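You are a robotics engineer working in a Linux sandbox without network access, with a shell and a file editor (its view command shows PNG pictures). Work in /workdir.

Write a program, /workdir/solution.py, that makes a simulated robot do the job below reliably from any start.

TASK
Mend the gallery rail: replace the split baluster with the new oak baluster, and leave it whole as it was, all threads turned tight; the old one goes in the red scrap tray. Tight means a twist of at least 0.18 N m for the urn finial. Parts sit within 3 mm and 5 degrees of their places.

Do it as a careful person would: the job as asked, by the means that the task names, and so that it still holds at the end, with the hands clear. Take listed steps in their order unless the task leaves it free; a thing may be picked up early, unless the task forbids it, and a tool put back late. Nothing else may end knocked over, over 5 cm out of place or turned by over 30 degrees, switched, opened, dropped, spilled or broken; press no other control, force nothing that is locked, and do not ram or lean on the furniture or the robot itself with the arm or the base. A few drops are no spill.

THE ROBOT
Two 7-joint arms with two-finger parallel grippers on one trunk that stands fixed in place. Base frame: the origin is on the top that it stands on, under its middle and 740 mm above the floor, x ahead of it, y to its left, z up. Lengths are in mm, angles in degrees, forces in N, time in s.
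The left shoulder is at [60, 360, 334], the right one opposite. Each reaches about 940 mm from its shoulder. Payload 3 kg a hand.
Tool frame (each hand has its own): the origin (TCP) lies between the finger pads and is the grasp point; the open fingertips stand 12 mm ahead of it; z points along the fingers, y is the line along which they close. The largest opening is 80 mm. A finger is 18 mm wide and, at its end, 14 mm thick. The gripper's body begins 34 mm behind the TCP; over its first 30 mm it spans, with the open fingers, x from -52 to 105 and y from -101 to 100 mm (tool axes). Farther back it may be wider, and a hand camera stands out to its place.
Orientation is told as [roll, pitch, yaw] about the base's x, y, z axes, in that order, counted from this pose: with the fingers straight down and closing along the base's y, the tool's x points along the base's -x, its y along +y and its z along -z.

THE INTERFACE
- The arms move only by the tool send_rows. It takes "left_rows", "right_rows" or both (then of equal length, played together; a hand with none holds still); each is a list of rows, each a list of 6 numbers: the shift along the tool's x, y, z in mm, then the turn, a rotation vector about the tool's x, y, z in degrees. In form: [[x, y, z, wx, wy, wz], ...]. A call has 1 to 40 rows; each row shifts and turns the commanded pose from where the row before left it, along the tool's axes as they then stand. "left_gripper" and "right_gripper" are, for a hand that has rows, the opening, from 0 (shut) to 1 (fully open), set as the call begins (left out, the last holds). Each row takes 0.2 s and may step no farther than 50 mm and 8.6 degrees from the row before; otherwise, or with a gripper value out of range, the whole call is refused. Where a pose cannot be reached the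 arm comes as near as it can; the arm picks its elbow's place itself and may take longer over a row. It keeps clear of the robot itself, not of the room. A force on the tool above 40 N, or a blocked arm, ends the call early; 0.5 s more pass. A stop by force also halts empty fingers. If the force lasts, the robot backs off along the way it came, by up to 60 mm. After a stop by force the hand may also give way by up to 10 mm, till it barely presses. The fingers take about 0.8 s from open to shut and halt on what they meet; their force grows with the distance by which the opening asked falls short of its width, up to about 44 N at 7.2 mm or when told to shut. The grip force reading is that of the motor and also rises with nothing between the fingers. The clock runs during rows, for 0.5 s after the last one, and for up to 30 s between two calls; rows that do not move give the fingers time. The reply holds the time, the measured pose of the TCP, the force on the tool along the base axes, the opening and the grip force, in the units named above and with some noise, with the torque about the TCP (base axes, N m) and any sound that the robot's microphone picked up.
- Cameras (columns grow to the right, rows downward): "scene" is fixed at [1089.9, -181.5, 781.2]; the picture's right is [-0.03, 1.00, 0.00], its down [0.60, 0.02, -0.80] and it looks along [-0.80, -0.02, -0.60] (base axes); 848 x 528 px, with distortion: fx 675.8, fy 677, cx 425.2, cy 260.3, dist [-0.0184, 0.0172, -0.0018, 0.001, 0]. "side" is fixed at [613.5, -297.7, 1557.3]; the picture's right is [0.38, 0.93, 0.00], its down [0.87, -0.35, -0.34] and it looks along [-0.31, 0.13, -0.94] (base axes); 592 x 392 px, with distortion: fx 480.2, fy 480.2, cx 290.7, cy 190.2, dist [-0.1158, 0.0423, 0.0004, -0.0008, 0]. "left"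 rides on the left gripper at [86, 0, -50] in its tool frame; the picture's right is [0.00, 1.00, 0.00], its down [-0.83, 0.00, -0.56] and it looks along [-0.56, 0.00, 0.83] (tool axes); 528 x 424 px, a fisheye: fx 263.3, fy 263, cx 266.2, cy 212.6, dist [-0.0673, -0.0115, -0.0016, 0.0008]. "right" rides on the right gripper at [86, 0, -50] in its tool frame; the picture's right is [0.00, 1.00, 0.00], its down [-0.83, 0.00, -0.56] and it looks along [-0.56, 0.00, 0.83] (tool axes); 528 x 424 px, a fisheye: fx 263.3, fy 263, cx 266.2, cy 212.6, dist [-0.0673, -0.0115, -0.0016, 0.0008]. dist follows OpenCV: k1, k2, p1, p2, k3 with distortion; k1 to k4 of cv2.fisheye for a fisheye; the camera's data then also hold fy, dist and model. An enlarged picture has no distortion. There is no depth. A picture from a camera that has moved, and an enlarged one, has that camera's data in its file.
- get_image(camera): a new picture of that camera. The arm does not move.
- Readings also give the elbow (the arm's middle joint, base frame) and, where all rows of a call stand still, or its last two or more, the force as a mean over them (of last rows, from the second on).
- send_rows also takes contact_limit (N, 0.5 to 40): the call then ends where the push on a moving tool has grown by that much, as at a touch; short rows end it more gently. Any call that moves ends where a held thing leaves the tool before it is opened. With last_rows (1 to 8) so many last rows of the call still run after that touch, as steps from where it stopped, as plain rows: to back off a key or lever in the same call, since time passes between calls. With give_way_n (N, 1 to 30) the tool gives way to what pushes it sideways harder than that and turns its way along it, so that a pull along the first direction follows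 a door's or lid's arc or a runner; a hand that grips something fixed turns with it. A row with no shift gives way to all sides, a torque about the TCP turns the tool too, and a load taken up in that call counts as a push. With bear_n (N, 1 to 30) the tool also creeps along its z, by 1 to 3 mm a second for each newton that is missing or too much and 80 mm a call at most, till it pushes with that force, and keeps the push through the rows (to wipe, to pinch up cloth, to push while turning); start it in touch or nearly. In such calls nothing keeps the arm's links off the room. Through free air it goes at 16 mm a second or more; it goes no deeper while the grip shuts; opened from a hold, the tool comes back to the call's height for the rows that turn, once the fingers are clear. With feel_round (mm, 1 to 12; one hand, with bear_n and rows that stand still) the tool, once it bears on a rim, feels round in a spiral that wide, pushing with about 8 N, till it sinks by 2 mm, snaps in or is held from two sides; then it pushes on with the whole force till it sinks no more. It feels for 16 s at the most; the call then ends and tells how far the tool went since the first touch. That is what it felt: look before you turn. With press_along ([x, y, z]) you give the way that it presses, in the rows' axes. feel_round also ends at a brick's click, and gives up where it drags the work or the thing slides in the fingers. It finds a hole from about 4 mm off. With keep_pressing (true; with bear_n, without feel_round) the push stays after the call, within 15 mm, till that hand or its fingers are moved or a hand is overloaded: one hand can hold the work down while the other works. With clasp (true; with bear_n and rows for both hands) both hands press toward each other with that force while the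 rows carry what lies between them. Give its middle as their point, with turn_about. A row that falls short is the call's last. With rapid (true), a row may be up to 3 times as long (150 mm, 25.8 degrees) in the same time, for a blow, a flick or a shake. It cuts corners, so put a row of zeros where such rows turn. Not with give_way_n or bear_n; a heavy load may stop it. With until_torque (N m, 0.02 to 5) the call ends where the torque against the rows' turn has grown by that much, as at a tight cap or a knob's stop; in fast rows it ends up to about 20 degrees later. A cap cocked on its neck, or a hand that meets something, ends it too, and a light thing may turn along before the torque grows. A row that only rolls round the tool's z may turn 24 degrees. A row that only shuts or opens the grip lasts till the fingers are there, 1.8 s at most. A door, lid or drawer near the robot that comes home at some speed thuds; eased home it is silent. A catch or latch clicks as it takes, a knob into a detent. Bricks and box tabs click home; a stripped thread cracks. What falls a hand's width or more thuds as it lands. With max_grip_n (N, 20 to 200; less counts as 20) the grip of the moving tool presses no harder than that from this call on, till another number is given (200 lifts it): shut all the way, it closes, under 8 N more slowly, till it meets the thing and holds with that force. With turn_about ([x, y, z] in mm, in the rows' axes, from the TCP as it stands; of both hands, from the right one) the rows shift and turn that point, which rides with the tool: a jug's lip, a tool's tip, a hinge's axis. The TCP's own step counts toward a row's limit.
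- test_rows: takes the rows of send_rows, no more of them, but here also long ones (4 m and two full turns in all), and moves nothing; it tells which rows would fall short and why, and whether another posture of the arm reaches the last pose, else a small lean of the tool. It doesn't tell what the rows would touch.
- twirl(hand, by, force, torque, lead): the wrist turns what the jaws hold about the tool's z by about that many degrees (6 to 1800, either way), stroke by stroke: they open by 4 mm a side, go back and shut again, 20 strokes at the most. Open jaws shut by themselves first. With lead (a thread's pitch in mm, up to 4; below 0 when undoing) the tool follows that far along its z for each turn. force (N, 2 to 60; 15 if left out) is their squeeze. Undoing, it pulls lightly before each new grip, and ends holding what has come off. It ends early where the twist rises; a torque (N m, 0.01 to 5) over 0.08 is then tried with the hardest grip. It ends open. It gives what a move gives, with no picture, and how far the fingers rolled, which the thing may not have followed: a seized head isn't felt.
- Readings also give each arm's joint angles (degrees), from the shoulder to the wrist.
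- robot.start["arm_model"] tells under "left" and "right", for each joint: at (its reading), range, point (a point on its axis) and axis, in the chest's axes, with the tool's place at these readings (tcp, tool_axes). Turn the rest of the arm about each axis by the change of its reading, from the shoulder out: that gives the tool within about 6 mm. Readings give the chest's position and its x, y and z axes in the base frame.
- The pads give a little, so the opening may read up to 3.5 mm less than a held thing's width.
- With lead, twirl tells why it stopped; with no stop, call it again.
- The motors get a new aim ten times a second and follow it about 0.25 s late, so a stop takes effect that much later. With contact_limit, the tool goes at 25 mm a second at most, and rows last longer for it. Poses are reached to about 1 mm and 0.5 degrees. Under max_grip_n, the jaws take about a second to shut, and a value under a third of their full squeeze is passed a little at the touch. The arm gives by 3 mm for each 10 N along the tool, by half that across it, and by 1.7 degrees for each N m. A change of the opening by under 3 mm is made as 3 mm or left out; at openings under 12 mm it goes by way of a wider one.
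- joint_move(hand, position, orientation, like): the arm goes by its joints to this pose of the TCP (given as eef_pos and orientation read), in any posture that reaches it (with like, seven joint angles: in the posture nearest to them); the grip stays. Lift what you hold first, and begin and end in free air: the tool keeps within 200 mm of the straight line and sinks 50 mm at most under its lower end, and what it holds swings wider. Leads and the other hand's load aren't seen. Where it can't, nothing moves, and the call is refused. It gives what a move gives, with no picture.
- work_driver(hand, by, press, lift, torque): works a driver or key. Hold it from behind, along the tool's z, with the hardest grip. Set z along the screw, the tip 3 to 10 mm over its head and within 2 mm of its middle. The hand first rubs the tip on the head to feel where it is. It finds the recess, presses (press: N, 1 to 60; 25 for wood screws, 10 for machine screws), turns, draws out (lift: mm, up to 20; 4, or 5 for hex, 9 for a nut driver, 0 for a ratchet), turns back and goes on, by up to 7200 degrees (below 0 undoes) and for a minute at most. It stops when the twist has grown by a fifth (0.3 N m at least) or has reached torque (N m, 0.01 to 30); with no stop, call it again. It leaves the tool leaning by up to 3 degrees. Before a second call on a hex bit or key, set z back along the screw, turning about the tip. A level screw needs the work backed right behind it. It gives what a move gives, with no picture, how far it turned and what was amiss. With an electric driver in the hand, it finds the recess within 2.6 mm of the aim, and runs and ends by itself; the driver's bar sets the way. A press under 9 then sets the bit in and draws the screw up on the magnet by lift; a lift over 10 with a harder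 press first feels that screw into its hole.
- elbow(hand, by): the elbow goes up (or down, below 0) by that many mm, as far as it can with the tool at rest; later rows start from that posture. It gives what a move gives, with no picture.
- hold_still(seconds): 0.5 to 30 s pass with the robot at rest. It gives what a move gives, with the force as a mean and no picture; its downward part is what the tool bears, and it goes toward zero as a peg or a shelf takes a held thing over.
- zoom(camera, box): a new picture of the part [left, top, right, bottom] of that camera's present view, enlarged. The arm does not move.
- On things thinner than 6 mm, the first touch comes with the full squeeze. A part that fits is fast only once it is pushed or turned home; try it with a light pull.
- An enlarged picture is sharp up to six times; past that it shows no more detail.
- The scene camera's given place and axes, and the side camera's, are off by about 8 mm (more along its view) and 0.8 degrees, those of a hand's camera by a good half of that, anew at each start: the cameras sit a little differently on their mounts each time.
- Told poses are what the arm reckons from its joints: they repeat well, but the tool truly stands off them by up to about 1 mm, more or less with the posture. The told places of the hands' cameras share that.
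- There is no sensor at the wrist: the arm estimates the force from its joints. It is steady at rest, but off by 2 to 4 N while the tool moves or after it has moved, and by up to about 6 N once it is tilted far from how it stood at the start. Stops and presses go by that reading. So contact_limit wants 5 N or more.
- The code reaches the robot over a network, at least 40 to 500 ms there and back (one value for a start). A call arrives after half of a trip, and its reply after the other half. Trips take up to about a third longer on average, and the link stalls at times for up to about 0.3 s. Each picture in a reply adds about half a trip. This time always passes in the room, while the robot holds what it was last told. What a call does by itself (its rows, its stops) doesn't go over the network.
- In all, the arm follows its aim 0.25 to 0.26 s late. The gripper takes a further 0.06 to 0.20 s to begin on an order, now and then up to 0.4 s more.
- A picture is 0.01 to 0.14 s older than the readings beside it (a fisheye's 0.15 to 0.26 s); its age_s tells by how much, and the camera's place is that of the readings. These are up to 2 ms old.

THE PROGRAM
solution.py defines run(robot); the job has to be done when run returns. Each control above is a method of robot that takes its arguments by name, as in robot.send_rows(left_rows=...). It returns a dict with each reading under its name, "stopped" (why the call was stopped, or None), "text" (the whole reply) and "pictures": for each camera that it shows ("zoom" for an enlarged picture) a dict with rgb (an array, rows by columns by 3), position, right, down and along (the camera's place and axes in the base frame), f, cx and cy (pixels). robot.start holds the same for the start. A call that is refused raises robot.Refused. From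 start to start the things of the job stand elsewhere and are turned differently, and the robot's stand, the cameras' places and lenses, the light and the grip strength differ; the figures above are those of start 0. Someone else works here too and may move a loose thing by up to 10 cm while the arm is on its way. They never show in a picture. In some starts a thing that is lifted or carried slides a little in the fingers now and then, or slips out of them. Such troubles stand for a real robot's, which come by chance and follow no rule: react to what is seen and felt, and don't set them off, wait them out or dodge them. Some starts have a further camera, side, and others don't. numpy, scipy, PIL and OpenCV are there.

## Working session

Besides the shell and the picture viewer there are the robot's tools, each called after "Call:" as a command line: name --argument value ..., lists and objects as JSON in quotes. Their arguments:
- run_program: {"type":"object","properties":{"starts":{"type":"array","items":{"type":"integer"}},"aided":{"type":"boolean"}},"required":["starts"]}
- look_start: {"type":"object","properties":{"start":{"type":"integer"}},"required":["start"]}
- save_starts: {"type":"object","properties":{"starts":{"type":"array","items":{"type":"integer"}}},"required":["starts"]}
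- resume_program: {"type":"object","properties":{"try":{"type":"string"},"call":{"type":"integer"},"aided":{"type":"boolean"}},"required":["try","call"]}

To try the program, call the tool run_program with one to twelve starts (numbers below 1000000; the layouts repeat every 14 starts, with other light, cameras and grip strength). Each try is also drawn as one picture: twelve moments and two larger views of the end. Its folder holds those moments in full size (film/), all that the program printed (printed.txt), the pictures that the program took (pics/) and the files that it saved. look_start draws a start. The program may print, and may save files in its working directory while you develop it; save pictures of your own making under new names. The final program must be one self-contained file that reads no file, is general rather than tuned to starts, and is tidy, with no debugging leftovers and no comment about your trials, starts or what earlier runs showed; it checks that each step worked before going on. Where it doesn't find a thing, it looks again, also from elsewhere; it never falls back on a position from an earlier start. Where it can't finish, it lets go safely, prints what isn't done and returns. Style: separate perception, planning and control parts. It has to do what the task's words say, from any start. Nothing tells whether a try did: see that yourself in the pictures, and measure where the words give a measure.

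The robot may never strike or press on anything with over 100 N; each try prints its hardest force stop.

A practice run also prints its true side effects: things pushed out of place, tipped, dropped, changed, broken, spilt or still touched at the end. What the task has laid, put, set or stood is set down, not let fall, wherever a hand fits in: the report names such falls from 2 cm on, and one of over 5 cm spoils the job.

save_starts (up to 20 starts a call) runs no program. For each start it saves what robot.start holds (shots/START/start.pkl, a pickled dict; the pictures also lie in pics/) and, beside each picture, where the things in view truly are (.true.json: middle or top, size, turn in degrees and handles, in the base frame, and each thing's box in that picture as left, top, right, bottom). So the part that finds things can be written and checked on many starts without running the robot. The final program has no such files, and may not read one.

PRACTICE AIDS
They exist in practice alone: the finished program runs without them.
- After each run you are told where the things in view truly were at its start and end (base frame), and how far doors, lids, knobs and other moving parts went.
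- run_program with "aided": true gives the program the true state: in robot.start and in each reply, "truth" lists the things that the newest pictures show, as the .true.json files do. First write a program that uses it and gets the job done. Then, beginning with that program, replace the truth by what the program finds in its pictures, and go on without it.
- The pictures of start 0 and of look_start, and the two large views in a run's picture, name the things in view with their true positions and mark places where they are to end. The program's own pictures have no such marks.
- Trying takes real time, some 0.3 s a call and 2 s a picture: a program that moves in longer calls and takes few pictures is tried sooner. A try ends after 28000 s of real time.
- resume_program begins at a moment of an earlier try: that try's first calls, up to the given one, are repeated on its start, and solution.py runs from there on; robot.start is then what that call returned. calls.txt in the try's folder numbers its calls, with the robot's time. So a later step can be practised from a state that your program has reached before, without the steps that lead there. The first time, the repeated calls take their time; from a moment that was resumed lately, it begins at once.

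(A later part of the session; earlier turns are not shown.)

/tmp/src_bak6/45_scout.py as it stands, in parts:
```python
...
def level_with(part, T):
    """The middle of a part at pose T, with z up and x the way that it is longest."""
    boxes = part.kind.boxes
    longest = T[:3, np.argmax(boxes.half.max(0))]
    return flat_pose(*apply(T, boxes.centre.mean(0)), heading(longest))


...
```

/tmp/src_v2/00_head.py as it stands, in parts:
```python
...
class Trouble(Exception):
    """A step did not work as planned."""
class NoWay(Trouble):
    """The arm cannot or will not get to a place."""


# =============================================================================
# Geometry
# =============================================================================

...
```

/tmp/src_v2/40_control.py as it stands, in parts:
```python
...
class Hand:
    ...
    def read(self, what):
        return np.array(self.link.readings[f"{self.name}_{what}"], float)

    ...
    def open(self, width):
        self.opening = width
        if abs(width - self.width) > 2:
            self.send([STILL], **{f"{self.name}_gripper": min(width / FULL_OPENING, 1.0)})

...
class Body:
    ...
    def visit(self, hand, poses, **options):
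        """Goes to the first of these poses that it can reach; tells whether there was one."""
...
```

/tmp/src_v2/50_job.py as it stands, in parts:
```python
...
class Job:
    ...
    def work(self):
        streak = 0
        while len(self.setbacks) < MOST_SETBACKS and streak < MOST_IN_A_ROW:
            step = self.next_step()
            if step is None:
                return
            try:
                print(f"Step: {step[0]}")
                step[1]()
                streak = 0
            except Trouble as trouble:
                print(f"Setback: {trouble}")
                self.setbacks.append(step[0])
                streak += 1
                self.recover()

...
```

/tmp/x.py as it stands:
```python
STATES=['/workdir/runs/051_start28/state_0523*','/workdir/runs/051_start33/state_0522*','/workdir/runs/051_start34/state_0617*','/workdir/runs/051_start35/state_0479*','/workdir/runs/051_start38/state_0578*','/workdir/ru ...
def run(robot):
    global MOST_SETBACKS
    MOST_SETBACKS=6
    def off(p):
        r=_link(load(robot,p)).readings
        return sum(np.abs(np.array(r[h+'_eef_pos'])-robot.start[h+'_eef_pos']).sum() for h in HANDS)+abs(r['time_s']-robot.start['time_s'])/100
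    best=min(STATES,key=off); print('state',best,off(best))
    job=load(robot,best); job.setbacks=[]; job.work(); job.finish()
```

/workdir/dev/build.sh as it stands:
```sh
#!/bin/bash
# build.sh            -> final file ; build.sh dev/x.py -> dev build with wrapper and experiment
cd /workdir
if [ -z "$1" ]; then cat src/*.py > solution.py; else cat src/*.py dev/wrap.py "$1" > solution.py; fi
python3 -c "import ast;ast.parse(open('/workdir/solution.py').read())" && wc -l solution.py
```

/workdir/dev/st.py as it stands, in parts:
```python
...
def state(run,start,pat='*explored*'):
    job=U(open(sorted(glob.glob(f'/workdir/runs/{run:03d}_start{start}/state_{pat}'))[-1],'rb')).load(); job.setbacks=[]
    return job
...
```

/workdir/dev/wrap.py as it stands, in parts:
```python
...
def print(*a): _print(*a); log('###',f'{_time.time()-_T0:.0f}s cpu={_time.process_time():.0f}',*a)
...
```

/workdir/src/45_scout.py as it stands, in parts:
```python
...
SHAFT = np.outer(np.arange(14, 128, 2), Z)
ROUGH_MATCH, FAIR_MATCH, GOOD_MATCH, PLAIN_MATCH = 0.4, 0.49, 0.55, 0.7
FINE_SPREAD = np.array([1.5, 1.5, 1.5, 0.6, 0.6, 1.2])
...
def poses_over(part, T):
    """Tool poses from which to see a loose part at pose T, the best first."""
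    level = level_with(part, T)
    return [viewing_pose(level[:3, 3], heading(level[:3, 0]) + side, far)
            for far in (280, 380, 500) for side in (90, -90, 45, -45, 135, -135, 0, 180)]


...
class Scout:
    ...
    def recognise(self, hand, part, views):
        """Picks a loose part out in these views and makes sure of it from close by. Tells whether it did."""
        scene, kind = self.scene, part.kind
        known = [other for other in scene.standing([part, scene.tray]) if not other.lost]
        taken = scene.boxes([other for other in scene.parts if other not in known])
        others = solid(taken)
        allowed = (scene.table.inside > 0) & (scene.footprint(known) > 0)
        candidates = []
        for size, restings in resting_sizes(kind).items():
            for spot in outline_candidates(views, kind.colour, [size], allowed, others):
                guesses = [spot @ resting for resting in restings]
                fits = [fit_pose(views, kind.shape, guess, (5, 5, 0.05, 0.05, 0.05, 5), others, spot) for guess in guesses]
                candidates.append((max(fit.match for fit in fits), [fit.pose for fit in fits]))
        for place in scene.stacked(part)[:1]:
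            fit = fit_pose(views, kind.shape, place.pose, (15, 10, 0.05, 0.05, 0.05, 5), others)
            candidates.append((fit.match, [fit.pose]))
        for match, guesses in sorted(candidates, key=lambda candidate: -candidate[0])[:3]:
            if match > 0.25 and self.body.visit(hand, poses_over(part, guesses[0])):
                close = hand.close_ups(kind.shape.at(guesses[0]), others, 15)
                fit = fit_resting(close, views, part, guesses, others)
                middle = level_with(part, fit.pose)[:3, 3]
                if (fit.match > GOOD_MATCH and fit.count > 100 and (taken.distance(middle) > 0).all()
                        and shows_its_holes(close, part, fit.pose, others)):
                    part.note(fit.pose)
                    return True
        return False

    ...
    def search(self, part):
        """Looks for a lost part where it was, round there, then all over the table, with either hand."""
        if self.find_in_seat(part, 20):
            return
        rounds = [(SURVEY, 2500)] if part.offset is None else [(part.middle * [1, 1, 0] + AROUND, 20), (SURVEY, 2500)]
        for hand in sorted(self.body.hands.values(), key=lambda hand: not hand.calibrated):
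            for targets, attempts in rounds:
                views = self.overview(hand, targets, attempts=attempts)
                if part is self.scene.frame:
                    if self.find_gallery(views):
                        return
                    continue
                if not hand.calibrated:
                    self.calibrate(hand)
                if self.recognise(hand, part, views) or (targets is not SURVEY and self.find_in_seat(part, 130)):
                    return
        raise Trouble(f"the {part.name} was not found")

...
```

View /tmp/m.png

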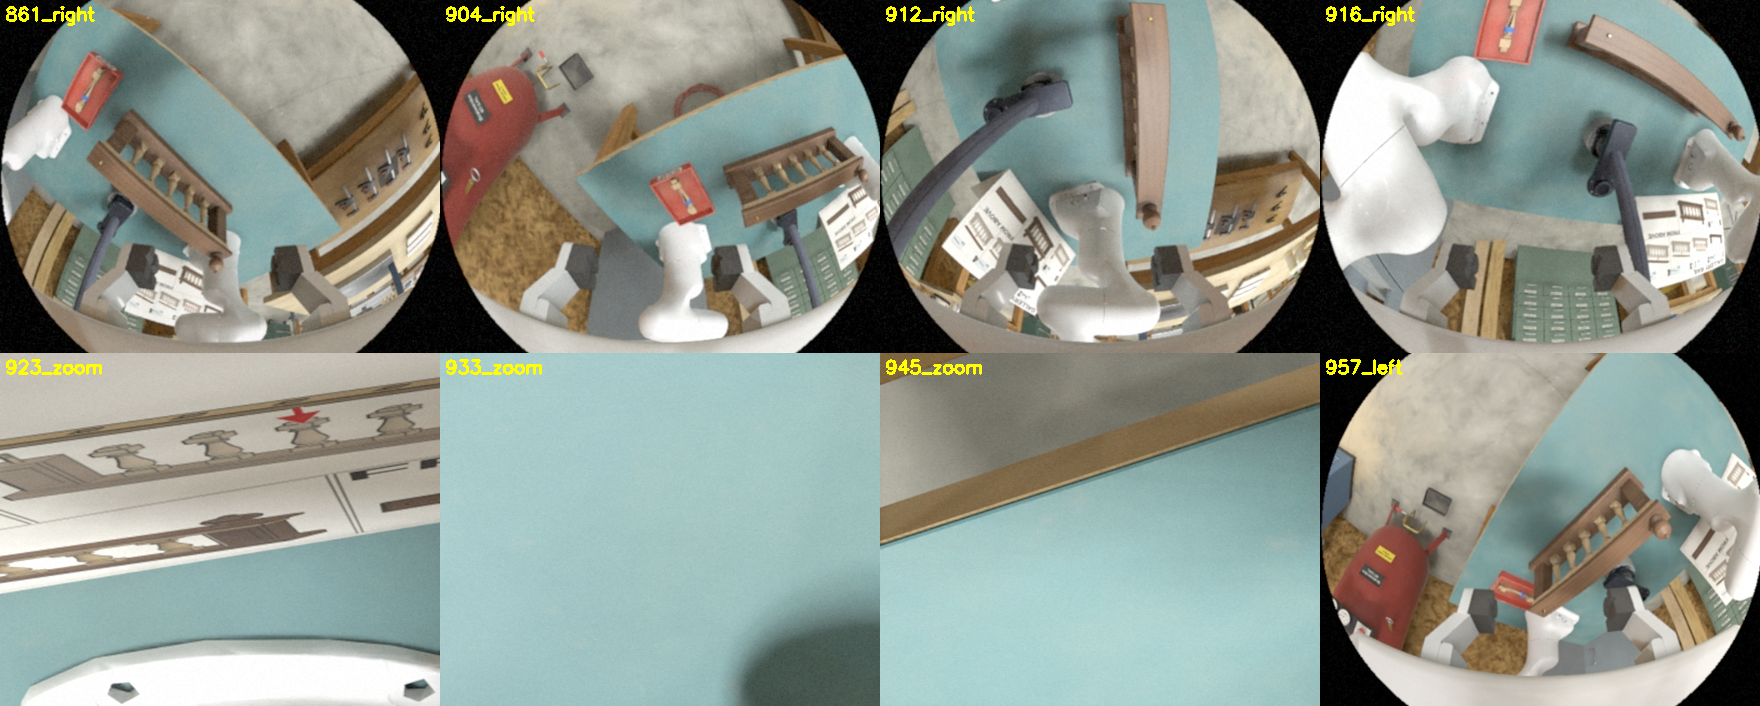

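```bash
cd /workdir; cat src/25_scene.py; sed -n '/^class Planner/,$p' src/30_arm.py; sed -n '/^class Table/,/^def /p' src/20_sight.py
```

```text
# =============================================================================
# Perception: what is known of the scene
# =============================================================================

CLUTTER_HEIGHT, LOW_CLUTTER_HEIGHT = 280.0, 170.0


def boxes_over(mask, height, strip=10):
    """Boxes on the table that cover a mask, strip by strip."""
    spans = []
    for column in range(0, mask.shape[1] - strip, strip):
        for rows, in ndimage.find_objects(ndimage.label(mask[:, column:column + strip].any(1))[0]):
            columns = column + np.flatnonzero(mask[rows, column:column + strip].any(0))
            low, high = GRID[rows.start, columns[0]], GRID[rows.stop - 1, columns[-1]]
            spans.append((low[0], high[0], low[1], high[1], 0, height))
    return Boxes.spanning(*spans)


class Scene:
    """The parts of the job, the table, and whatever else stands on it."""

    def __init__(self, feet):
        self.table = Table(feet)
        self.clutter = Boxes.spanning((-500, 950, -800, 800, 0, CLUTTER_HEIGHT))
        self.frame = Part("gallery base", FRAME_KIND)
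        self.balusters = [Part("baluster", BALUSTER_KIND, flat_pose(x, 0, BALUSTER_SEAT)) for x in MORTISES]
        self.sub_rail = Part("sub rail", SUB_RAIL_KIND, flat_pose(0, 0, POST_TOP))
        self.top_rail = Part("top rail", TOP_RAIL_KIND, flat_pose(0, 0, TOP_RAIL_SEAT))
        self.finials = [Part(f"{which} finial", FINIAL_KIND, flat_pose(x, 0, FINIAL_SEAT))
                        for which, x in zip(("first", "second"), STUDS)]
        self.new = Part("new baluster", BALUSTER_KIND)
        self.tray = Part("scrap tray", TRAY_KIND)
        self.split = None
        self.parts = [self.frame, *self.balusters, self.sub_rail, self.top_rail, *self.finials, self.new, self.tray]
        for part in self.parts:
            if part.seat is not None:
                part.put(part.seat, self.frame)

    def seated(self):
        return [part for part in self.parts if part.base is self.frame]

    def loose(self):
        return [part for part in self.parts if part.base is None and part.offset is not None]

    def standing(self, skip=()):
        """The parts with a known place, apart from those in a hand."""
        seated = self.seated() if self.frame.offset is not None else []
        return [part for part in self.loose() + seated if part not in skip]

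    def lying_on(self, part):
        """What has to come off before this part can be taken."""
        if part.base is not self.frame:
            return []
        return [other for other in self.seated() if other.seat[2, 3] > part.seat[2, 3]]

    def stacked(self, part):
        """The places for the sub rail on the top rail, while that lies flat on the table."""
        below = self.top_rail
        if part is not self.sub_rail or below.base or below.lost or not np.allclose(below.pose[2], [0, 0, 1, 0], atol=1):
            return []
        return [Place(flat_pose(0, 0, FINIAL_SEAT - TOP_RAIL_SEAT, yaw), below) for yaw in (0, 180)]

    def in_tray(self, baluster):
        """Whether both its ends lie inside the tray and under its rim."""
        ends = apply(inverse(self.tray.pose) @ baluster.pose, [Z * 0, Z * 142])
        return baluster.base is None and (np.abs(ends) < [90, 60, 28]).all()

    def assembly(self, skip=()):
        """The frame with all that sits in it, as one shape."""
        return sum((part.kind.shape.at(part.offset) for part in self.seated() if part not in skip), FRAME)

    def screens(self, skip=()):
        """The parts as obstacles to the view. The tray is open, so it hides nothing."""
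        return sum((part.kind.shape.blank().at(part.pose) for part in self.standing(skip) if part is not self.tray),
                   Shape())

    def doubtful_seats(self):
        """The lost parts as obstacles to the view in their seats, into which they may have fallen back."""
        return sum((part.kind.shape.blank().at(self.frame.pose @ part.seat)
                    for part in self.parts if part.lost and part.seat is not None), Shape())

    def boxes(self, skip=()):
        return sum((part.kind.boxes.at(part.pose) for part in self.standing(skip)), Boxes())

    def obstacles(self, skip=()):
        return self.boxes(skip) + self.clutter

    def footprint(self, parts):
        """Distance of each grid cell from these parts, seen from above."""
        mask = np.zeros(GRID.shape[:2], np.uint8)
        for part in parts:
            boxes = part.kind.boxes.at(part.pose)
            corners = boxes.centre[:, None] + (boxes.half[:, None] * CORNERS) @ boxes.axes.transpose(0, 2, 1)
            cells = np.rint((corners.reshape(-1, 3) - GRID[0, 0])[:, 1::-1] / CELL).astype(np.int32)
            cv2.fillConvexPoly(mask, cv2.convexHull(cells), 1)
        return ndimage.distance_transform_edt(mask == 0) * CELL if mask.any() else np.full(mask.shape, 1000.0)

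    def mark_clutter(self):
        """Takes every patch of the table that is neither bare nor explained for an obstacle.

        The assembly card leans away from the gallery, so it is low on that side.
        """
        table, near_parts = self.table, self.footprint(self.standing())
        near_robot = (table.from_feet < 150) | (np.linalg.norm(GRID, axis=-1) < 100)
        unknown = ~table.bare & (table.inside > 10) & (near_parts > 70) & ~near_robot
        unknown, low = ndimage.binary_opening(unknown, iterations=3), self.footprint([self.frame]) < 130
        table.bare |= (near_parts < 30) & (table.inside > 0) & ~near_robot
        self.clutter = boxes_over(unknown & low, LOW_CLUTTER_HEIGHT) + boxes_over(unknown & ~low, CLUTTER_HEIGHT)

    def nearest_work(self, foot):
        """The end of the gallery that lies nearest to an arm's foot."""
        if self.frame.offset is None:
            return X * 250
        ends = apply(self.frame.pose, [X * x for x in STUDS])
        return ends[np.argmin(np.linalg.norm(ends - foot, axis=1))]

    def within_room(self, points):
        """Not negative where a hand is over the table or high in front of the robot."""
        x, y, z = points.T
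        high = np.minimum.reduce([z - 350, x, 720 - x, 520 - np.abs(y)])
        return np.maximum(self.table.depth(points) + 100, high)
class Planner:
    """Finds postures and ways that keep clear of the robot and of what stands on the table."""

    def __init__(self, arms, scene):
        self.arms, self.scene = arms, scene
        self.random = np.random.default_rng(0)

    def other(self, arm):
        return next(a for a in self.arms.values() if a is not arm)

    def rest_posture(self, arm):
        return arm.rest_posture(self.scene.nearest_work(arm.foot))

    def hand_gap(self, poses, boxes, skip=()):
        """Free room between boxes that ride on the tool and the things on the table."""
        return boxes.gap(np.asarray(poses), self.scene.obstacles(skip))

    def gaps(self, arm, q, boxes, skip=(), other_rests=False):
        """Free room round the links, and round the hand, in each posture. It counts less near a refused one."""
        centres, radii, tool = arm.spheres(q)
        other = self.other(arm)
        fixed, fixed_radii = (np.concatenate(pair) for pair in zip(
            MAST, other.hull(self.rest_posture(other) if other_rests else other.q)))
        moving, r = centres[:, FIXED_SPHERES:], radii[FIXED_SPHERES:]
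        trunk, trunk_radii = centres[:, :TRUNK_SPHERES], radii[:TRUNK_SPHERES]
        wrist, wrist_radii = centres[:, WRIST_SPHERES:], radii[WRIST_SPHERES:]
        square = (moving ** 2).sum(-1)[..., None] + (fixed ** 2).sum(-1) - 2 * moving @ fixed.T
        link = np.minimum.reduce([
            (np.sqrt(np.maximum(square, 0)) - r[:, None] - fixed_radii).min((1, 2)),
            (np.linalg.norm(wrist[:, :, None] - trunk[:, None], axis=-1)
             - wrist_radii[:, None] - trunk_radii).min((1, 2)),
            (wrist[..., 2] - wrist_radii).min(1)])
        if len(arm.refused):
            alike = np.abs((tool[:, None] - arm.tool_at(arm.refused)) * [80, 80, 80, 1]).max((2, 3)) < 25
            link -= 7 * (alike.sum(1) + (np.abs(np.atleast_2d(q)[:, None] - arm.refused)[..., :6].max(2) < 10).sum(1))
        solids = self.scene.obstacles(skip)
        if len(solids.half):
            link = np.minimum(link, (solids.distance(wrist[:, 2:]) - wrist_radii[2:, None]).min((1, 2)))
        near = np.concatenate([centres[:, :WRIST_SPHERES], np.broadcast_to(fixed, (len(tool),) + fixed.shape)], 1)
        near = (near - tool[:, None, :3, 3]) @ tool[:, :3, :3]
        room = boxes.distance(near) - np.r_[radii[:WRIST_SPHERES], fixed_radii][:, None]
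        return np.minimum(link, room.min((1, 2))), boxes.gap(tool, solids)

    def reaches(self, arm, path, opening, skip=(), margin=4.0, near=None, load=Boxes(), loaded_from=0,
                spare=0.0, lenience=0.0):
        """Runs of postures along a path that the tool follows on straight lines, the best first.

        The load is in the hand from that pose of the path on. The links keep that much spare room;
        the load may come nearer to the robot than they do, by the lenience.
        """
        boxes = hand_boxes(opening)
        if boxes.lowest(np.array(path)).min() < 0.5 or not arm.may_reach(path):
            return []
        legs = [[path[0]]] + [interpolate(a, b, 45, 15) for a, b in zip(path, path[1:])]
        steps, marks = np.concatenate(legs), np.cumsum([len(leg) for leg in legs]) - 1
        hand_room = self.hand_gap(steps, boxes, skip).min()
        if hand_room < margin or self.scene.within_room(steps[:, :3, 3]).min() < 0:
            return []
        near = arm.q if near is None else near
        track = self.tracks(arm, steps, near)
        if not len(track):
            return []
        room = self.least_room(arm, track, boxes, skip)
        if len(load.half):
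            room = np.minimum(room, self.least_room(arm, track[:, marks[loaded_from]:], load, skip) + lenience)
        elbow = arm.chain(track[:, -1])[0][:, 3, 2]
        score = (np.interp(room, [0, LINK_MARGIN, 26, 45], [-9, -2, -0.4, 0]) + np.minimum(arm.slack(track).min(1), 15) / 15
                 + min(hand_room, 20) / 20 + np.minimum(elbow, 600) / 200 - np.abs(track[:, 0] - near).mean(1) / 150 - 5)
        return [Reach(track[i, marks], score[i]) for i in np.argsort(-score)
                if room[i] >= max(margin, LINK_MARGIN + spare) and elbow[i] > 400 + 2 * spare]

    def tracks(self, arm, steps, near):
        """Runs of postures that follow the steps by least motion, each from another start."""
        seeds = self.random.uniform([-60, -70, -90, 60, -120, 0, -200], [60, 70, 90, 170, 120, 150, 110], (60, 7))
        seeds[:, 0] += heading(steps[0][:3, 3] - arm.foot) * arm.axes[0, 2]
        q, reached = arm.solve(steps[0], np.r_[[near], np.clip(seeds, arm.low, arm.high)], 25)
        track = q[reached][:, None]
        for T in steps[1:]:
            if len(track):
                q, reached = arm.solve(T, track[:, -1], 8)
                reached &= np.abs(q - track[:, -1]).max(1) < 30
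                track = np.concatenate([track, q[:, None]], 1)[reached]
        return track[(arm.slack(track) > JOINT_MARGIN).all(1)]

    def least_room(self, arm, tracks, boxes, skip):
        return self.gaps(arm, tracks.reshape(-1, 7), boxes, skip, True)[0].reshape(len(tracks), -1).min(1)

    def roll_ranges(self, arm, postures, opening, skip):
        """How far the tool can roll, backwards and forwards, from each of several postures at one pose."""
        T, boxes, ends = arm.tool_at(postures[0])[0], hand_boxes(opening), np.zeros((len(postures), 2))
        for side, step in enumerate((-6, 6)):
            q, index, roll = np.array(postures), np.arange(len(postures)), 0
            while len(q) and abs(roll) < 150:
                roll += step
                q, reached = arm.solve(T @ turn(Z, roll), q, 6)
                link, hand = self.gaps(arm, q, boxes, skip, True)
                going = reached & (arm.slack(q) > 2 * JOINT_MARGIN) & (link > LINK_MARGIN) & (hand > 4)
                q, index = q[going], index[going]
                ends[index, side] = roll
        return ends

    def route(self, arm, start, goal, opening, load=Boxes(), skip=(), other_rests=False, attempts=2500):
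        """Postures between which the arm can move straight by its joints, the last being the goal.

        Only close to an end may the hand have as little room as it has there.
        A load stays low, over the table and about as upright as at the ends.
        """
        boxes, places = hand_boxes(opening) + load, arm.tool_at([start, goal])[:, :3, 3]

        def measures(q):
            link, hand = self.gaps(arm, q, boxes, skip, other_rests)
            points, _, tool = arm.chain(q)
            under_way = np.linalg.norm(tool[:, None, :3, 3] - places, axis=2).min(1) > 60
            rows = [link, hand, np.where(under_way, hand, np.inf), boxes.lowest(tool), points[:, 3, 2],
                    self.scene.within_room(tool[:, :3, 3])]
            if len(load.half):
                rows += [self.scene.table.depth(tool[:, :3, 3]), -tool[:, 2, 2] * 100, -tool[:, 2, 3]]
            return np.transpose(rows)

        ends = measures(np.array([start, goal])).min(0)
        wanted = np.array([TRAVEL_MARGIN, TRAVEL_MARGIN, 20, 70, 450, 0, 40, 85, -380][:len(ends)])
        least = np.minimum(wanted, ends - np.array([1, 1, 0, 5, 30, 20, 10, 12, 40][:len(ends)]))

        def free(a, b, ease=0):
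            count = int(np.abs(b - a).max() / 2) + 2
            return (measures(np.linspace(a, b, count)) >= least - ease).all()

        if free(start, goal):
            return [goal]
        known = sorted(([start, *trail[::sense], goal] for trail in arm.trails for sense in (1, -1)), key=arm.length)
        way = (next((way for way in known if all(free(a, b, 5) for a, b in zip(way, way[1:]))), None)
               or self.search(arm, start, goal, free, len(load.half) > 0, attempts))
        for _ in range(40):
            i, j = np.sort(self.random.choice(len(way) - 1, 2, replace=len(way) < 3))
            a, b = (way[k] + self.random.uniform() * (way[k + 1] - way[k]) for k in (i, j))
            if i < j and free(a, b):
                way = way[:i + 1] + [a, b] + way[j + 1:]
        short = [way[0]]
        while len(way) > 1:
            way = way[next((j for j in range(len(way) - 1, 1, -1) if free(way[0], way[j])), 1):]
            short.append(way[0])
        arm.trails.append(short)
        return short[1:]

    def steadied(self, arm, way, opening, load):
        """The same way in short steps, with the fingers kept straight down as far as there is room for that."""
        boxes, steps = hand_boxes(opening) + load, []
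        for a, b in zip([arm.q, *way], way):
            count = int(max(arm.length([a, b]) / CARRY_STEP, np.abs(b - a).max() / 20)) + 1
            steps += list(np.linspace(a, b, count + 1)[1:])
        righted = 0.0
        for index, q in enumerate(steps[:-1]):
            T, least = arm.tool_at(q)[0], min(*self.gaps(arm, q, boxes), TRAVEL_MARGIN) - 4
            tilt = angle_between(T[:3, 2], -Z)
            for righted in np.linspace(min(tilt, righted + 8), 0, 5):
                level = pose(T[:3, 3], rotation(unit(np.cross(T[:3, 2], -Z)) * righted) @ T[:3, :3])
                (better,), (reached,) = arm.solve(level, q, 10)
                if (reached and np.abs(better - q).max() < 30 and arm.slack(better) > JOINT_MARGIN
                        and min(self.gaps(arm, better, boxes)) > least):
                    steps[index] = better
                    break
        return steps

    def carrying(self, arm, q, like):
        """A posture near q that holds a load low, and tilted as in the posture like."""
        T, model = arm.tool_at([q, like])
        axes = rotation(Z * (heading(T[:3, 1]) - heading(model[:3, 1]))) @ model[:3, :3]
        return arm.solve(pose((*T[:2, 3], self.random.uniform(150, 350)), axes), q, 10)[0][0]

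    def search(self, arm, start, goal, free, loaded, attempts):
        """Grows a tree of free moves from each end until the two meet."""
        trees = [([start], [None]), ([goal], [None])]

        def grow(tree, target):
            nodes, parents = tree
            index = int(np.argmin(np.linalg.norm(np.array(nodes) - target, axis=1)))
            for _ in range(8):
                gap = np.linalg.norm(target - nodes[index])
                step = nodes[index] + (target - nodes[index]) * min(1, 20 / max(gap, 1e-9))
                if not free(nodes[index], step):
                    break
                nodes.append(step)
                parents.append(index)
                index = len(nodes) - 1
                if gap <= 20:
                    return index, True
            return index, False

        def branch(tree, index):
            return [] if index is None else branch(tree, tree[1][index]) + [tree[0][index]]

        for attempt in range(attempts):
            this, that = trees[attempt % 2], trees[1 - attempt % 2]
            middle = start + (goal - start) * self.random.uniform()
            target = np.clip(middle + self.random.normal(0, 15 + attempt / 25, 7), arm.low + 2, arm.high - 2)
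            if loaded:
                target = self.carrying(arm, target, (start, goal)[attempt % 2])
            tip, _ = grow(this, target)
            joint, met = grow(that, this[0][tip])
            if met:
                way = branch(this, tip) + branch(that, joint)[-2::-1]
                return way[::-1] if attempt % 2 else way
        raise NoWay("no free way for the arm")
class Table:
    """Where the table top is, and where it has been seen bare. The robot's feet stand on it."""

    def __init__(self, feet):
        self.from_feet = np.min([np.linalg.norm(GRID - foot, axis=-1) for foot in feet], 0)
        self.bare = np.zeros(GRID.shape[:2], bool)
        self.inside = np.full(self.bare.shape, -1000.0)

    def map(self, views):
        share = share_of_colour(views, GRID, "table")
        bare = ndimage.binary_opening(share > 0, iterations=2)
        if bare.sum() * CELL ** 2 < 400 ** 2:
            raise Trouble("the table is not in sight")
        inside = best_rectangle(np.sqrt(share) + 40 * (self.from_feet < 25), TABLE_SIZE)
        self.bare, self.inside = bare & inside, room_inside(inside)

    def depth(self, points):
        """How far points lie inside the table's edge."""
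        return on_grid(self.inside, points)


def colour_layers(views, colour, height, others):
```

```bash
cd /workdir/runs; grep -c "was not found" */printed.txt | grep -v ":0" | tr '\n' ' '; echo; python3 - <<'E'
import re,glob,numpy as np
rows=[]
for f in sorted(glob.glob('0[3-5]*/log.txt')):
    txt=open(f).read()
    fr=re.search(r'galleryb\[(-?\d+),(-?\d+)',txt)
    if not fr: continue
    fr=np.array([float(fr[1]),float(fr[2])])
    blocks=txt.split('###')
    for k,b in enumerate(blocks):
        h=b.split('\n')[0]
        if 'Step: find the' in h and 'parts' not in h and 'gallery' not in h:
            ok='not found' not in b
            far=[(np.array(m[1].split(),float),float(m[2])) for m in re.finditer(r'recognise d=\[.*?\] at=\[(.*?)\].*? m=(\S+)',b)]
            close=[(np.array(m[1].split(),float),float(m[2])) for m in re.finditer(r'(?:<genexpr>|fit_resting) d=\[.*?\] at=\[(.*?)\].*? m=(\S+)',b)]
            if ok and close and far:
                p=max(close[-8:],key=lambda c:c[1])[0]
                ms=[m for q,m in far if np.linalg.norm((q-p)[:2])<(40 if 'finial' in h else 150)]
                rows.append((max(ms,default=-1),np.linalg.norm(p[:2]-fr),h.split('the ')[-1],f[:14],p[:2].round(),len(re.findall('recognise d',b))))
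for r in sorted(rows,key=lambda r:r[0])[:14]: print('%.2f %.0f'%r[:2],*r[2:])
print(len(rows)); 
for r in sorted(rows,key=lambda r:-r[1])[:8]: print('%.2f %.0f'%r[:2],*r[2:])
E
sed -n '/^def outline_candidates/,/^def /p' /workdir/src/20_sight.py; cat /workdir/dev/lib.py | head -60
```

```text
029_start27/printed.txt:2 031_start37/printed.txt:6 031_start40/printed.txt:6 042_start55/printed.txt:6 054_start1019/printed.txt:5 
0.41 258 sub rail 036_start49/lo [289. 314.] 5
0.41 256 sub rail 036_start49/lo [289. 311.] 5
0.41 281 split baluster 048_start41/lo [352. 108.] 16
0.42 256 sub rail 036_start49/lo [290. 311.] 5
0.42 255 sub rail 036_start49/lo [290. 310.] 5
0.42 255 sub rail 036_start49/lo [289. 310.] 5
0.42 255 sub rail 036_start49/lo [289. 310.] 5
0.42 256 sub rail 036_start49/lo [290. 311.] 5
0.42 255 sub rail 036_start49/lo [290. 310.] 5
0.42 254 sub rail 036_start49/lo [289. 309.] 5
0.42 255 sub rail 036_start49/lo [290. 310.] 5
0.42 254 sub rail 036_start49/lo [290. 309.] 5
0.43 256 sub rail 036_start49/lo [290. 311.] 5
0.43 255 sub rail 036_start49/lo [290. 310.] 5
99
0.61 510 finial 042_start56/lo [469. 310.] 12
0.68 482 finial 042_start51/lo [399. 294.] 12
0.68 389 sub rail 033_start37/lo [253. 268.] 5
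0.67 389 sub rail 034_start37/lo [253. 267.] 5
0.62 366 second finial 048_start32/lo [379. 202.] 12
0.78 321 top rail 047_start1009/ [221. 223.] 4
0.59 300 finial 036_start50/lo [559.  41.] 12
0.64 299 finial 031_start35/lo [ 151. -222.] 12
def outline_candidates(views, colour, slabs, allowed, others=Shape(), count=4):
    """Flat poses at which slabs (length, width, height) of that colour show against the table, the best first."""
    layers = [colour_layers(views, colour, height, others) for _, _, height in slabs]
    yaws = np.arange(0, 180, 180 if slabs[0][0] == slabs[0][1] else 4)
    scores = np.zeros((len(yaws),) + allowed.shape, np.float32)
    for (length, width, _), (thing, table) in zip(slabs, layers):
        span = np.arange(-int(length / CELL / 2) - 12, int(length / CELL / 2) + 13) * CELL
        x, y = np.meshgrid(span, span, indexing="ij")
        for score, yaw in zip(scores, np.radians(yaws)):
            beyond = np.maximum(np.abs(x * np.cos(yaw) + y * np.sin(yaw)) - length / 2,
                                np.abs(y * np.cos(yaw) - x * np.sin(yaw)) - width / 2)
            for layer, kernel in ((thing, np.clip(0.5 - beyond / CELL, 0, 1)), (table, (beyond > 4) & (beyond < 20))):
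                score += cv2.filter2D(layer, -1, (kernel / kernel.sum()).astype(np.float32)) / len(slabs)
    best, found = np.where(allowed, scores.max(0), -1), []
    while len(found) < count and best.max() > 0.4:
        cell = np.unravel_index(np.argmax(best), best.shape)
        found.append(flat_pose(*GRID[cell], yaws[np.argmax(scores[:, cell[0], cell[1]])]))
        best[np.linalg.norm(GRID - GRID[cell], axis=-1) < 30] = -1
    return found


def share_of_colour(views, points, colour, others=Shape()):
import glob,sys,json,pickle,time
import numpy as np, cv2
from PIL import Image
sys.path.insert(0,'/workdir/dev')
from mont import mont
from cam import load_pic, rect
np.set_printoptions(suppress=True,linewidth=200,precision=2)
exec(''.join(open(f).read() for f in sorted(glob.glob(__import__('os').environ.get('SRC','/workdir/src')+'/*.py'))))
def overlay(view,shape,others=Shape(),gamma=.7,scale=1,most=1500):
    im=(255*(view.rgb/255.)**gamma).astype('u1')
    if scale!=1: im=cv2.resize(im,None,fx=scale,fy=scale,interpolation=cv2.INTER_CUBIC)
    e=view.visible_edges(shape,others,most)
    for u,v in (view.project(e[:,0])[0]+.5)*scale-.5:
        cv2.circle(im,(int(round(u*16)),int(round(v*16))),8,(0,255,0),-1,cv2.LINE_AA,4)
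    return im
def pic(run,n): return load_pic(glob.glob(f'/workdir/runs/{run:03d}_*/pics/{n:03d}_*.png')[0])
```

```bash
cd /workdir/runs; grep -A3 "was not found" 029_start27/printed.txt | head; python3 - <<'E'
import re,glob,numpy as np
tr=[];fa=[]
for f in sorted(glob.glob('0[3-5]*/log.txt')):
    txt=open(f).read()
    fr=re.search(r'galleryb\[(-?\d+),(-?\d+)',txt)
    if not fr: continue
    fr=np.array([float(fr[1]),float(fr[2])])
    for b in txt.split('###'):
        h=b.split('\n')[0]
        if 'Step: find the' in h and 'finial' in h:
            far=[(np.array(m[1].split(),float),float(m[2])) for m in re.finditer(r'recognise d=\[.*?\] at=\[(.*?)\].*? m=(\S+)',b)]
            close=[(np.array(m[1].split(),float),float(m[2])) for m in re.finditer(r'(?:<genexpr>|fit_resting) d=\[.*?\] at=\[(.*?)\].*? m=(\S+)',b)]
            if 'not found' in b: fa+=[(m,np.linalg.norm(q[:2]-fr),q[0],q[1]) for q,m in far]
            elif close:
                p=max(close[-8:],key=lambda c:c[1])[0]
                tr.append(max([m for q,m in far if np.linalg.norm((q-p)[:2])<40],default=-1))
print(sorted(tr))
fa=np.array(fa); print(len(fa)); 
for lo,hi in ((0,400),(400,2000)):
    s=fa[(fa[:,1]>=lo)&(fa[:,1]<hi)]; print(lo,len(s),[(t,int((s[:,0]>t).sum())) for t in (.25,.3,.35,.4,.45,.5,.55)])
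E
```

```text
Setback: the finial was not found
Step: find the finial
Setback: the finial was not found
Not done. Still to do, first of all: find the finial
[0.55, 0.57, 0.58, 0.58, 0.59, 0.6, 0.6, 0.6, 0.6, 0.6, 0.61, 0.61, 0.61, 0.62, 0.64, 0.65, 0.68]
576
0 355 [(0.25, 259), (0.3, 191), (0.35, 100), (0.4, 39), (0.45, 9), (0.5, 8), (0.55, 7)]
400 221 [(0.25, 140), (0.3, 105), (0.35, 53), (0.4, 22), (0.45, 13), (0.5, 2), (0.55, 1)]
```

```bash
cd /workdir/runs; for f in */printed.txt; do grep -A1 "Step: find the split" $f | grep -v "find the split\|^--" | sed "s|^|$f |"; done | cut -c1-100; cd ..; cat > /tmp/e.py <<'E'
def sub(f,a,b):
    p='/workdir/src/'+f; s=open(p).read(); assert s.count(a)==1,(f,a,s.count(a)); open(p,'w').write(s.replace(a,b))
sub('00_head.py','''    """The arm cannot or will not get to a place."""
''','''    """The arm cannot or will not get to a place."""


class NotFound(Trouble):
    """A part has been looked for all over the table, in vain."""
''')
sub('45_scout.py','raise Trouble(f"the {part.name} was not found")','raise NotFound(f"the {part.name} was not found")')
sub('50_job.py','streak += 1','streak += 3 if isinstance(trouble, NotFound) else 1')
sub('45_scout.py','''        """Picks a loose part out in these views and makes sure of it from close by. Tells whether it did."""
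''','''        """Picks a loose part out in these views and makes sure of it from close by. Tells whether it did.

        The room is little known far from the gallery, so it takes a better match to go and look there.
        """
''')
sub('45_scout.py','''            if match > 0.25 and self.body.visit(hand, poses_over(part, guesses[0])):
''','''            far = np.linalg.norm((level_with(part, guesses[0]) - scene.frame.pose)[:2, 3]) > NEAR_THE_GALLERY
            if match > (ROUGH_MATCH if far else FAINT_MATCH) and self.body.visit(hand, poses_over(part, guesses[0])):
''')
sub('45_scout.py','ROUGH_MATCH, FAIR_MATCH, GOOD_MATCH, PLAIN_MATCH = 0.4, 0.49, 0.55, 0.7','FAINT_MATCH, ROUGH_MATCH, FAIR_MATCH, GOOD_MATCH, PLAIN_MATCH = 0.27, 0.4, 0.49, 0.55, 0.7\nNEAR_THE_GALLERY = 430.0')
E
python3 - <<'E'
import re,glob,numpy as np
# far-view matches of the tray and the new baluster in the first survey
out=[]
for f in sorted(glob.glob('/workdir/runs/0[3-5]*/log.txt')):
    txt=open(f).read()
    fr=re.search(r'galleryb\[(-?\d+),(-?\d+)',txt)
    for b in txt.split('###'):
        if 'Step: find the parts' in b.split('\n')[0] and fr:
            c=np.array([float(fr[1]),float(fr[2])]); groups=[];cur=[]
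            for l in b.split('\n'):
                m=re.search(r'recognise d=\[.*?\] at=\[(.*?)\].*? m=(\S+)',l)
                if m: cur.append((float(m[2]),np.linalg.norm(np.array(m[1].split(),float)[:2]-c)))
                elif cur and l.startswith('#'): groups.append(max(cur)); cur=[]
            out.append(groups)
print(len(out),[len(g) for g in out if len(g)!=2])
for k in (0,1):
    a=np.array([g[k] for g in out if len(g)==2]); print(np.sort(a[:,0])[:6],np.sort(a[:,1])[-6:].round())
E
```

```text
026_start18/printed.txt Step: fit the new baluster
026_start27/printed.txt Step: fit the new baluster
031_start40/printed.txt Step: scrap the split baluster
035_start43/printed.txt Step: scrap the split baluster
046_start1009/printed.txt Step: fit the new baluster
048_start41/printed.txt Step: scenario
054_start1018/printed.txt Step: scrap the split baluster
054_start1020/printed.txt Step: scrap the split baluster
50 []
[0.46 0.51 0.52 0.52 0.53 0.53] [370. 382. 382. 382. 393. 395.]
[0.54 0.55 0.55 0.56 0.56 0.56] [246. 247. 265. 267. 268. 269.]
```

```bash
cd /workdir; sed -i 's/(ROUGH_MATCH if far else FAINT_MATCH)/(FAIR_MATCH if far else FAINT_MATCH)/; s/= 0.27, 0.4, 0.49/= 0.3, 0.4, 0.49/' /tmp/e.py; python3 /tmp/e.py; dev/build.sh; sed -n '/    def recognise/,/return False/p' solution.py; cat dev/st.py | head -30
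```

```text
2505 solution.py
    def recognise(self, hand, part, views):
        """Picks a loose part out in these views and makes sure of it from close by. Tells whether it did.

        The room is little known far from the gallery, so it takes a better match to go and look there.
        """
        scene, kind = self.scene, part.kind
        known = [other for other in scene.standing([part, scene.tray]) if not other.lost]
        taken = scene.boxes([other for other in scene.parts if other not in known])
        others = solid(taken)
        allowed = (scene.table.inside > 0) & (scene.footprint(known) > 0)
        candidates = []
        for size, restings in resting_sizes(kind).items():
            for spot in outline_candidates(views, kind.colour, [size], allowed, others):
                guesses = [spot @ resting for resting in restings]
                fits = [fit_pose(views, kind.shape, guess, (5, 5, 0.05, 0.05, 0.05, 5), others, spot) for guess in guesses]
                candidates.append((max(fit.match for fit in fits), [fit.pose for fit in fits]))
        for place in scene.stacked(part)[:1]:
            fit = fit_pose(views, kind.shape, place.pose, (15, 10, 0.05, 0.05, 0.05, 5), others)
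            candidates.append((fit.match, [fit.pose]))
        for match, guesses in sorted(candidates, key=lambda candidate: -candidate[0])[:3]:
            far = np.linalg.norm((level_with(part, guesses[0]) - scene.frame.pose)[:2, 3]) > NEAR_THE_GALLERY
            if match > (FAIR_MATCH if far else FAINT_MATCH) and self.body.visit(hand, poses_over(part, guesses[0])):
                close = hand.close_ups(kind.shape.at(guesses[0]), others, 15)
                fit = fit_resting(close, views, part, guesses, others)
                middle = level_with(part, fit.pose)[:3, 3]
                if (fit.match > GOOD_MATCH and fit.count > 100 and (taken.distance(middle) > 0).all()
                        and shows_its_holes(close, part, fit.pose, others)):
                    part.note(fit.pose)
                    return True
        return False
from lib import *
import os
class U(pickle.Unpickler):
    def persistent_load(s,k): return globals()[k]
def state(run,start,pat='*explored*'):
    job=U(open(sorted(glob.glob(f'/workdir/runs/{run:03d}_start{start}/state_{pat}'))[-1],'rb')).load(); job.setbacks=[]
    return job
def draw(scene,extra=(),arms=()):
    t=scene.table; im=np.zeros(t.bare.shape+(3,),'u1'); im[t.inside>0]=(90,90,90); im[t.bare]=(60,140,140)
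    im=cv2.resize(im,None,fx=2,fy=2,interpolation=cv2.INTER_NEAREST)
    def box(b,col):
        for c,a,h in zip(b.centre,b.axes,b.half):
            k=c+(h*CORNERS)@a.T; cv2.polylines(im,[cv2.convexHull(((k-GRID[0,0])[:,1::-1]/CELL*2).astype(np.int32))],True,col,1)
    box(scene.clutter,(255,0,255)); box(scene.boxes(),(255,255,0))
    for b in extra: box(b,(255,128,0))
    for y in (-360,0,360): cv2.circle(im,(int((y+800)/CELL*2),int((500+(60 if y else 0))/CELL*2)),int((88 if y else 55)/CELL*2),(255,255,255),1)
    return im

def dump(job,path):
    class P(pickle.Pickler):
        def persistent_id(s,o):
            if isinstance(o,type) and globals().get(o.__name__) is o and o.__name__ not in('Rotation',): return o.__name__
            if isinstance(o,Kind): return next(k for k,v in globals().items() if v is o and k.endswith('_KIND'))
    P(open(path,'wb')).dump(job)
def undump(path): return U(open(path,'rb')).load()
def why(P,arm,part,place,grasp):
    sc=P.scene; T,on=place.pose@grasp,place.base is sc.frame; skip=[part]+sc.lying_on(part); path=way_in(part,T)+way_out(part,T,on)
    boxes=hand_boxes(opening_for(part,grasp))
    if boxes.lowest(np.array(path)).min()<.5: return 'low'
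    if not arm.may_reach(path): return 'far'
```

```bash
cd /workdir; cp solution.py /tmp/solution_v3.py; cp -r src /tmp/src_v3; cd dev; cat > /tmp/t.py <<'E'
from st import *
job=state(48,28); sc=job.scene
p=sc.tray
print(np.linalg.norm((level_with(p,p.pose)-sc.frame.pose)[:2,3]), NEAR_THE_GALLERY, FAINT_MATCH, issubclass(NotFound,Trouble))
E
OMP_NUM_THREADS=1 PYTHONPATH=.:$PYTHONPATH python3 /tmp/t.py
```

```text
331.2499211372626 430.0 0.3 True
```

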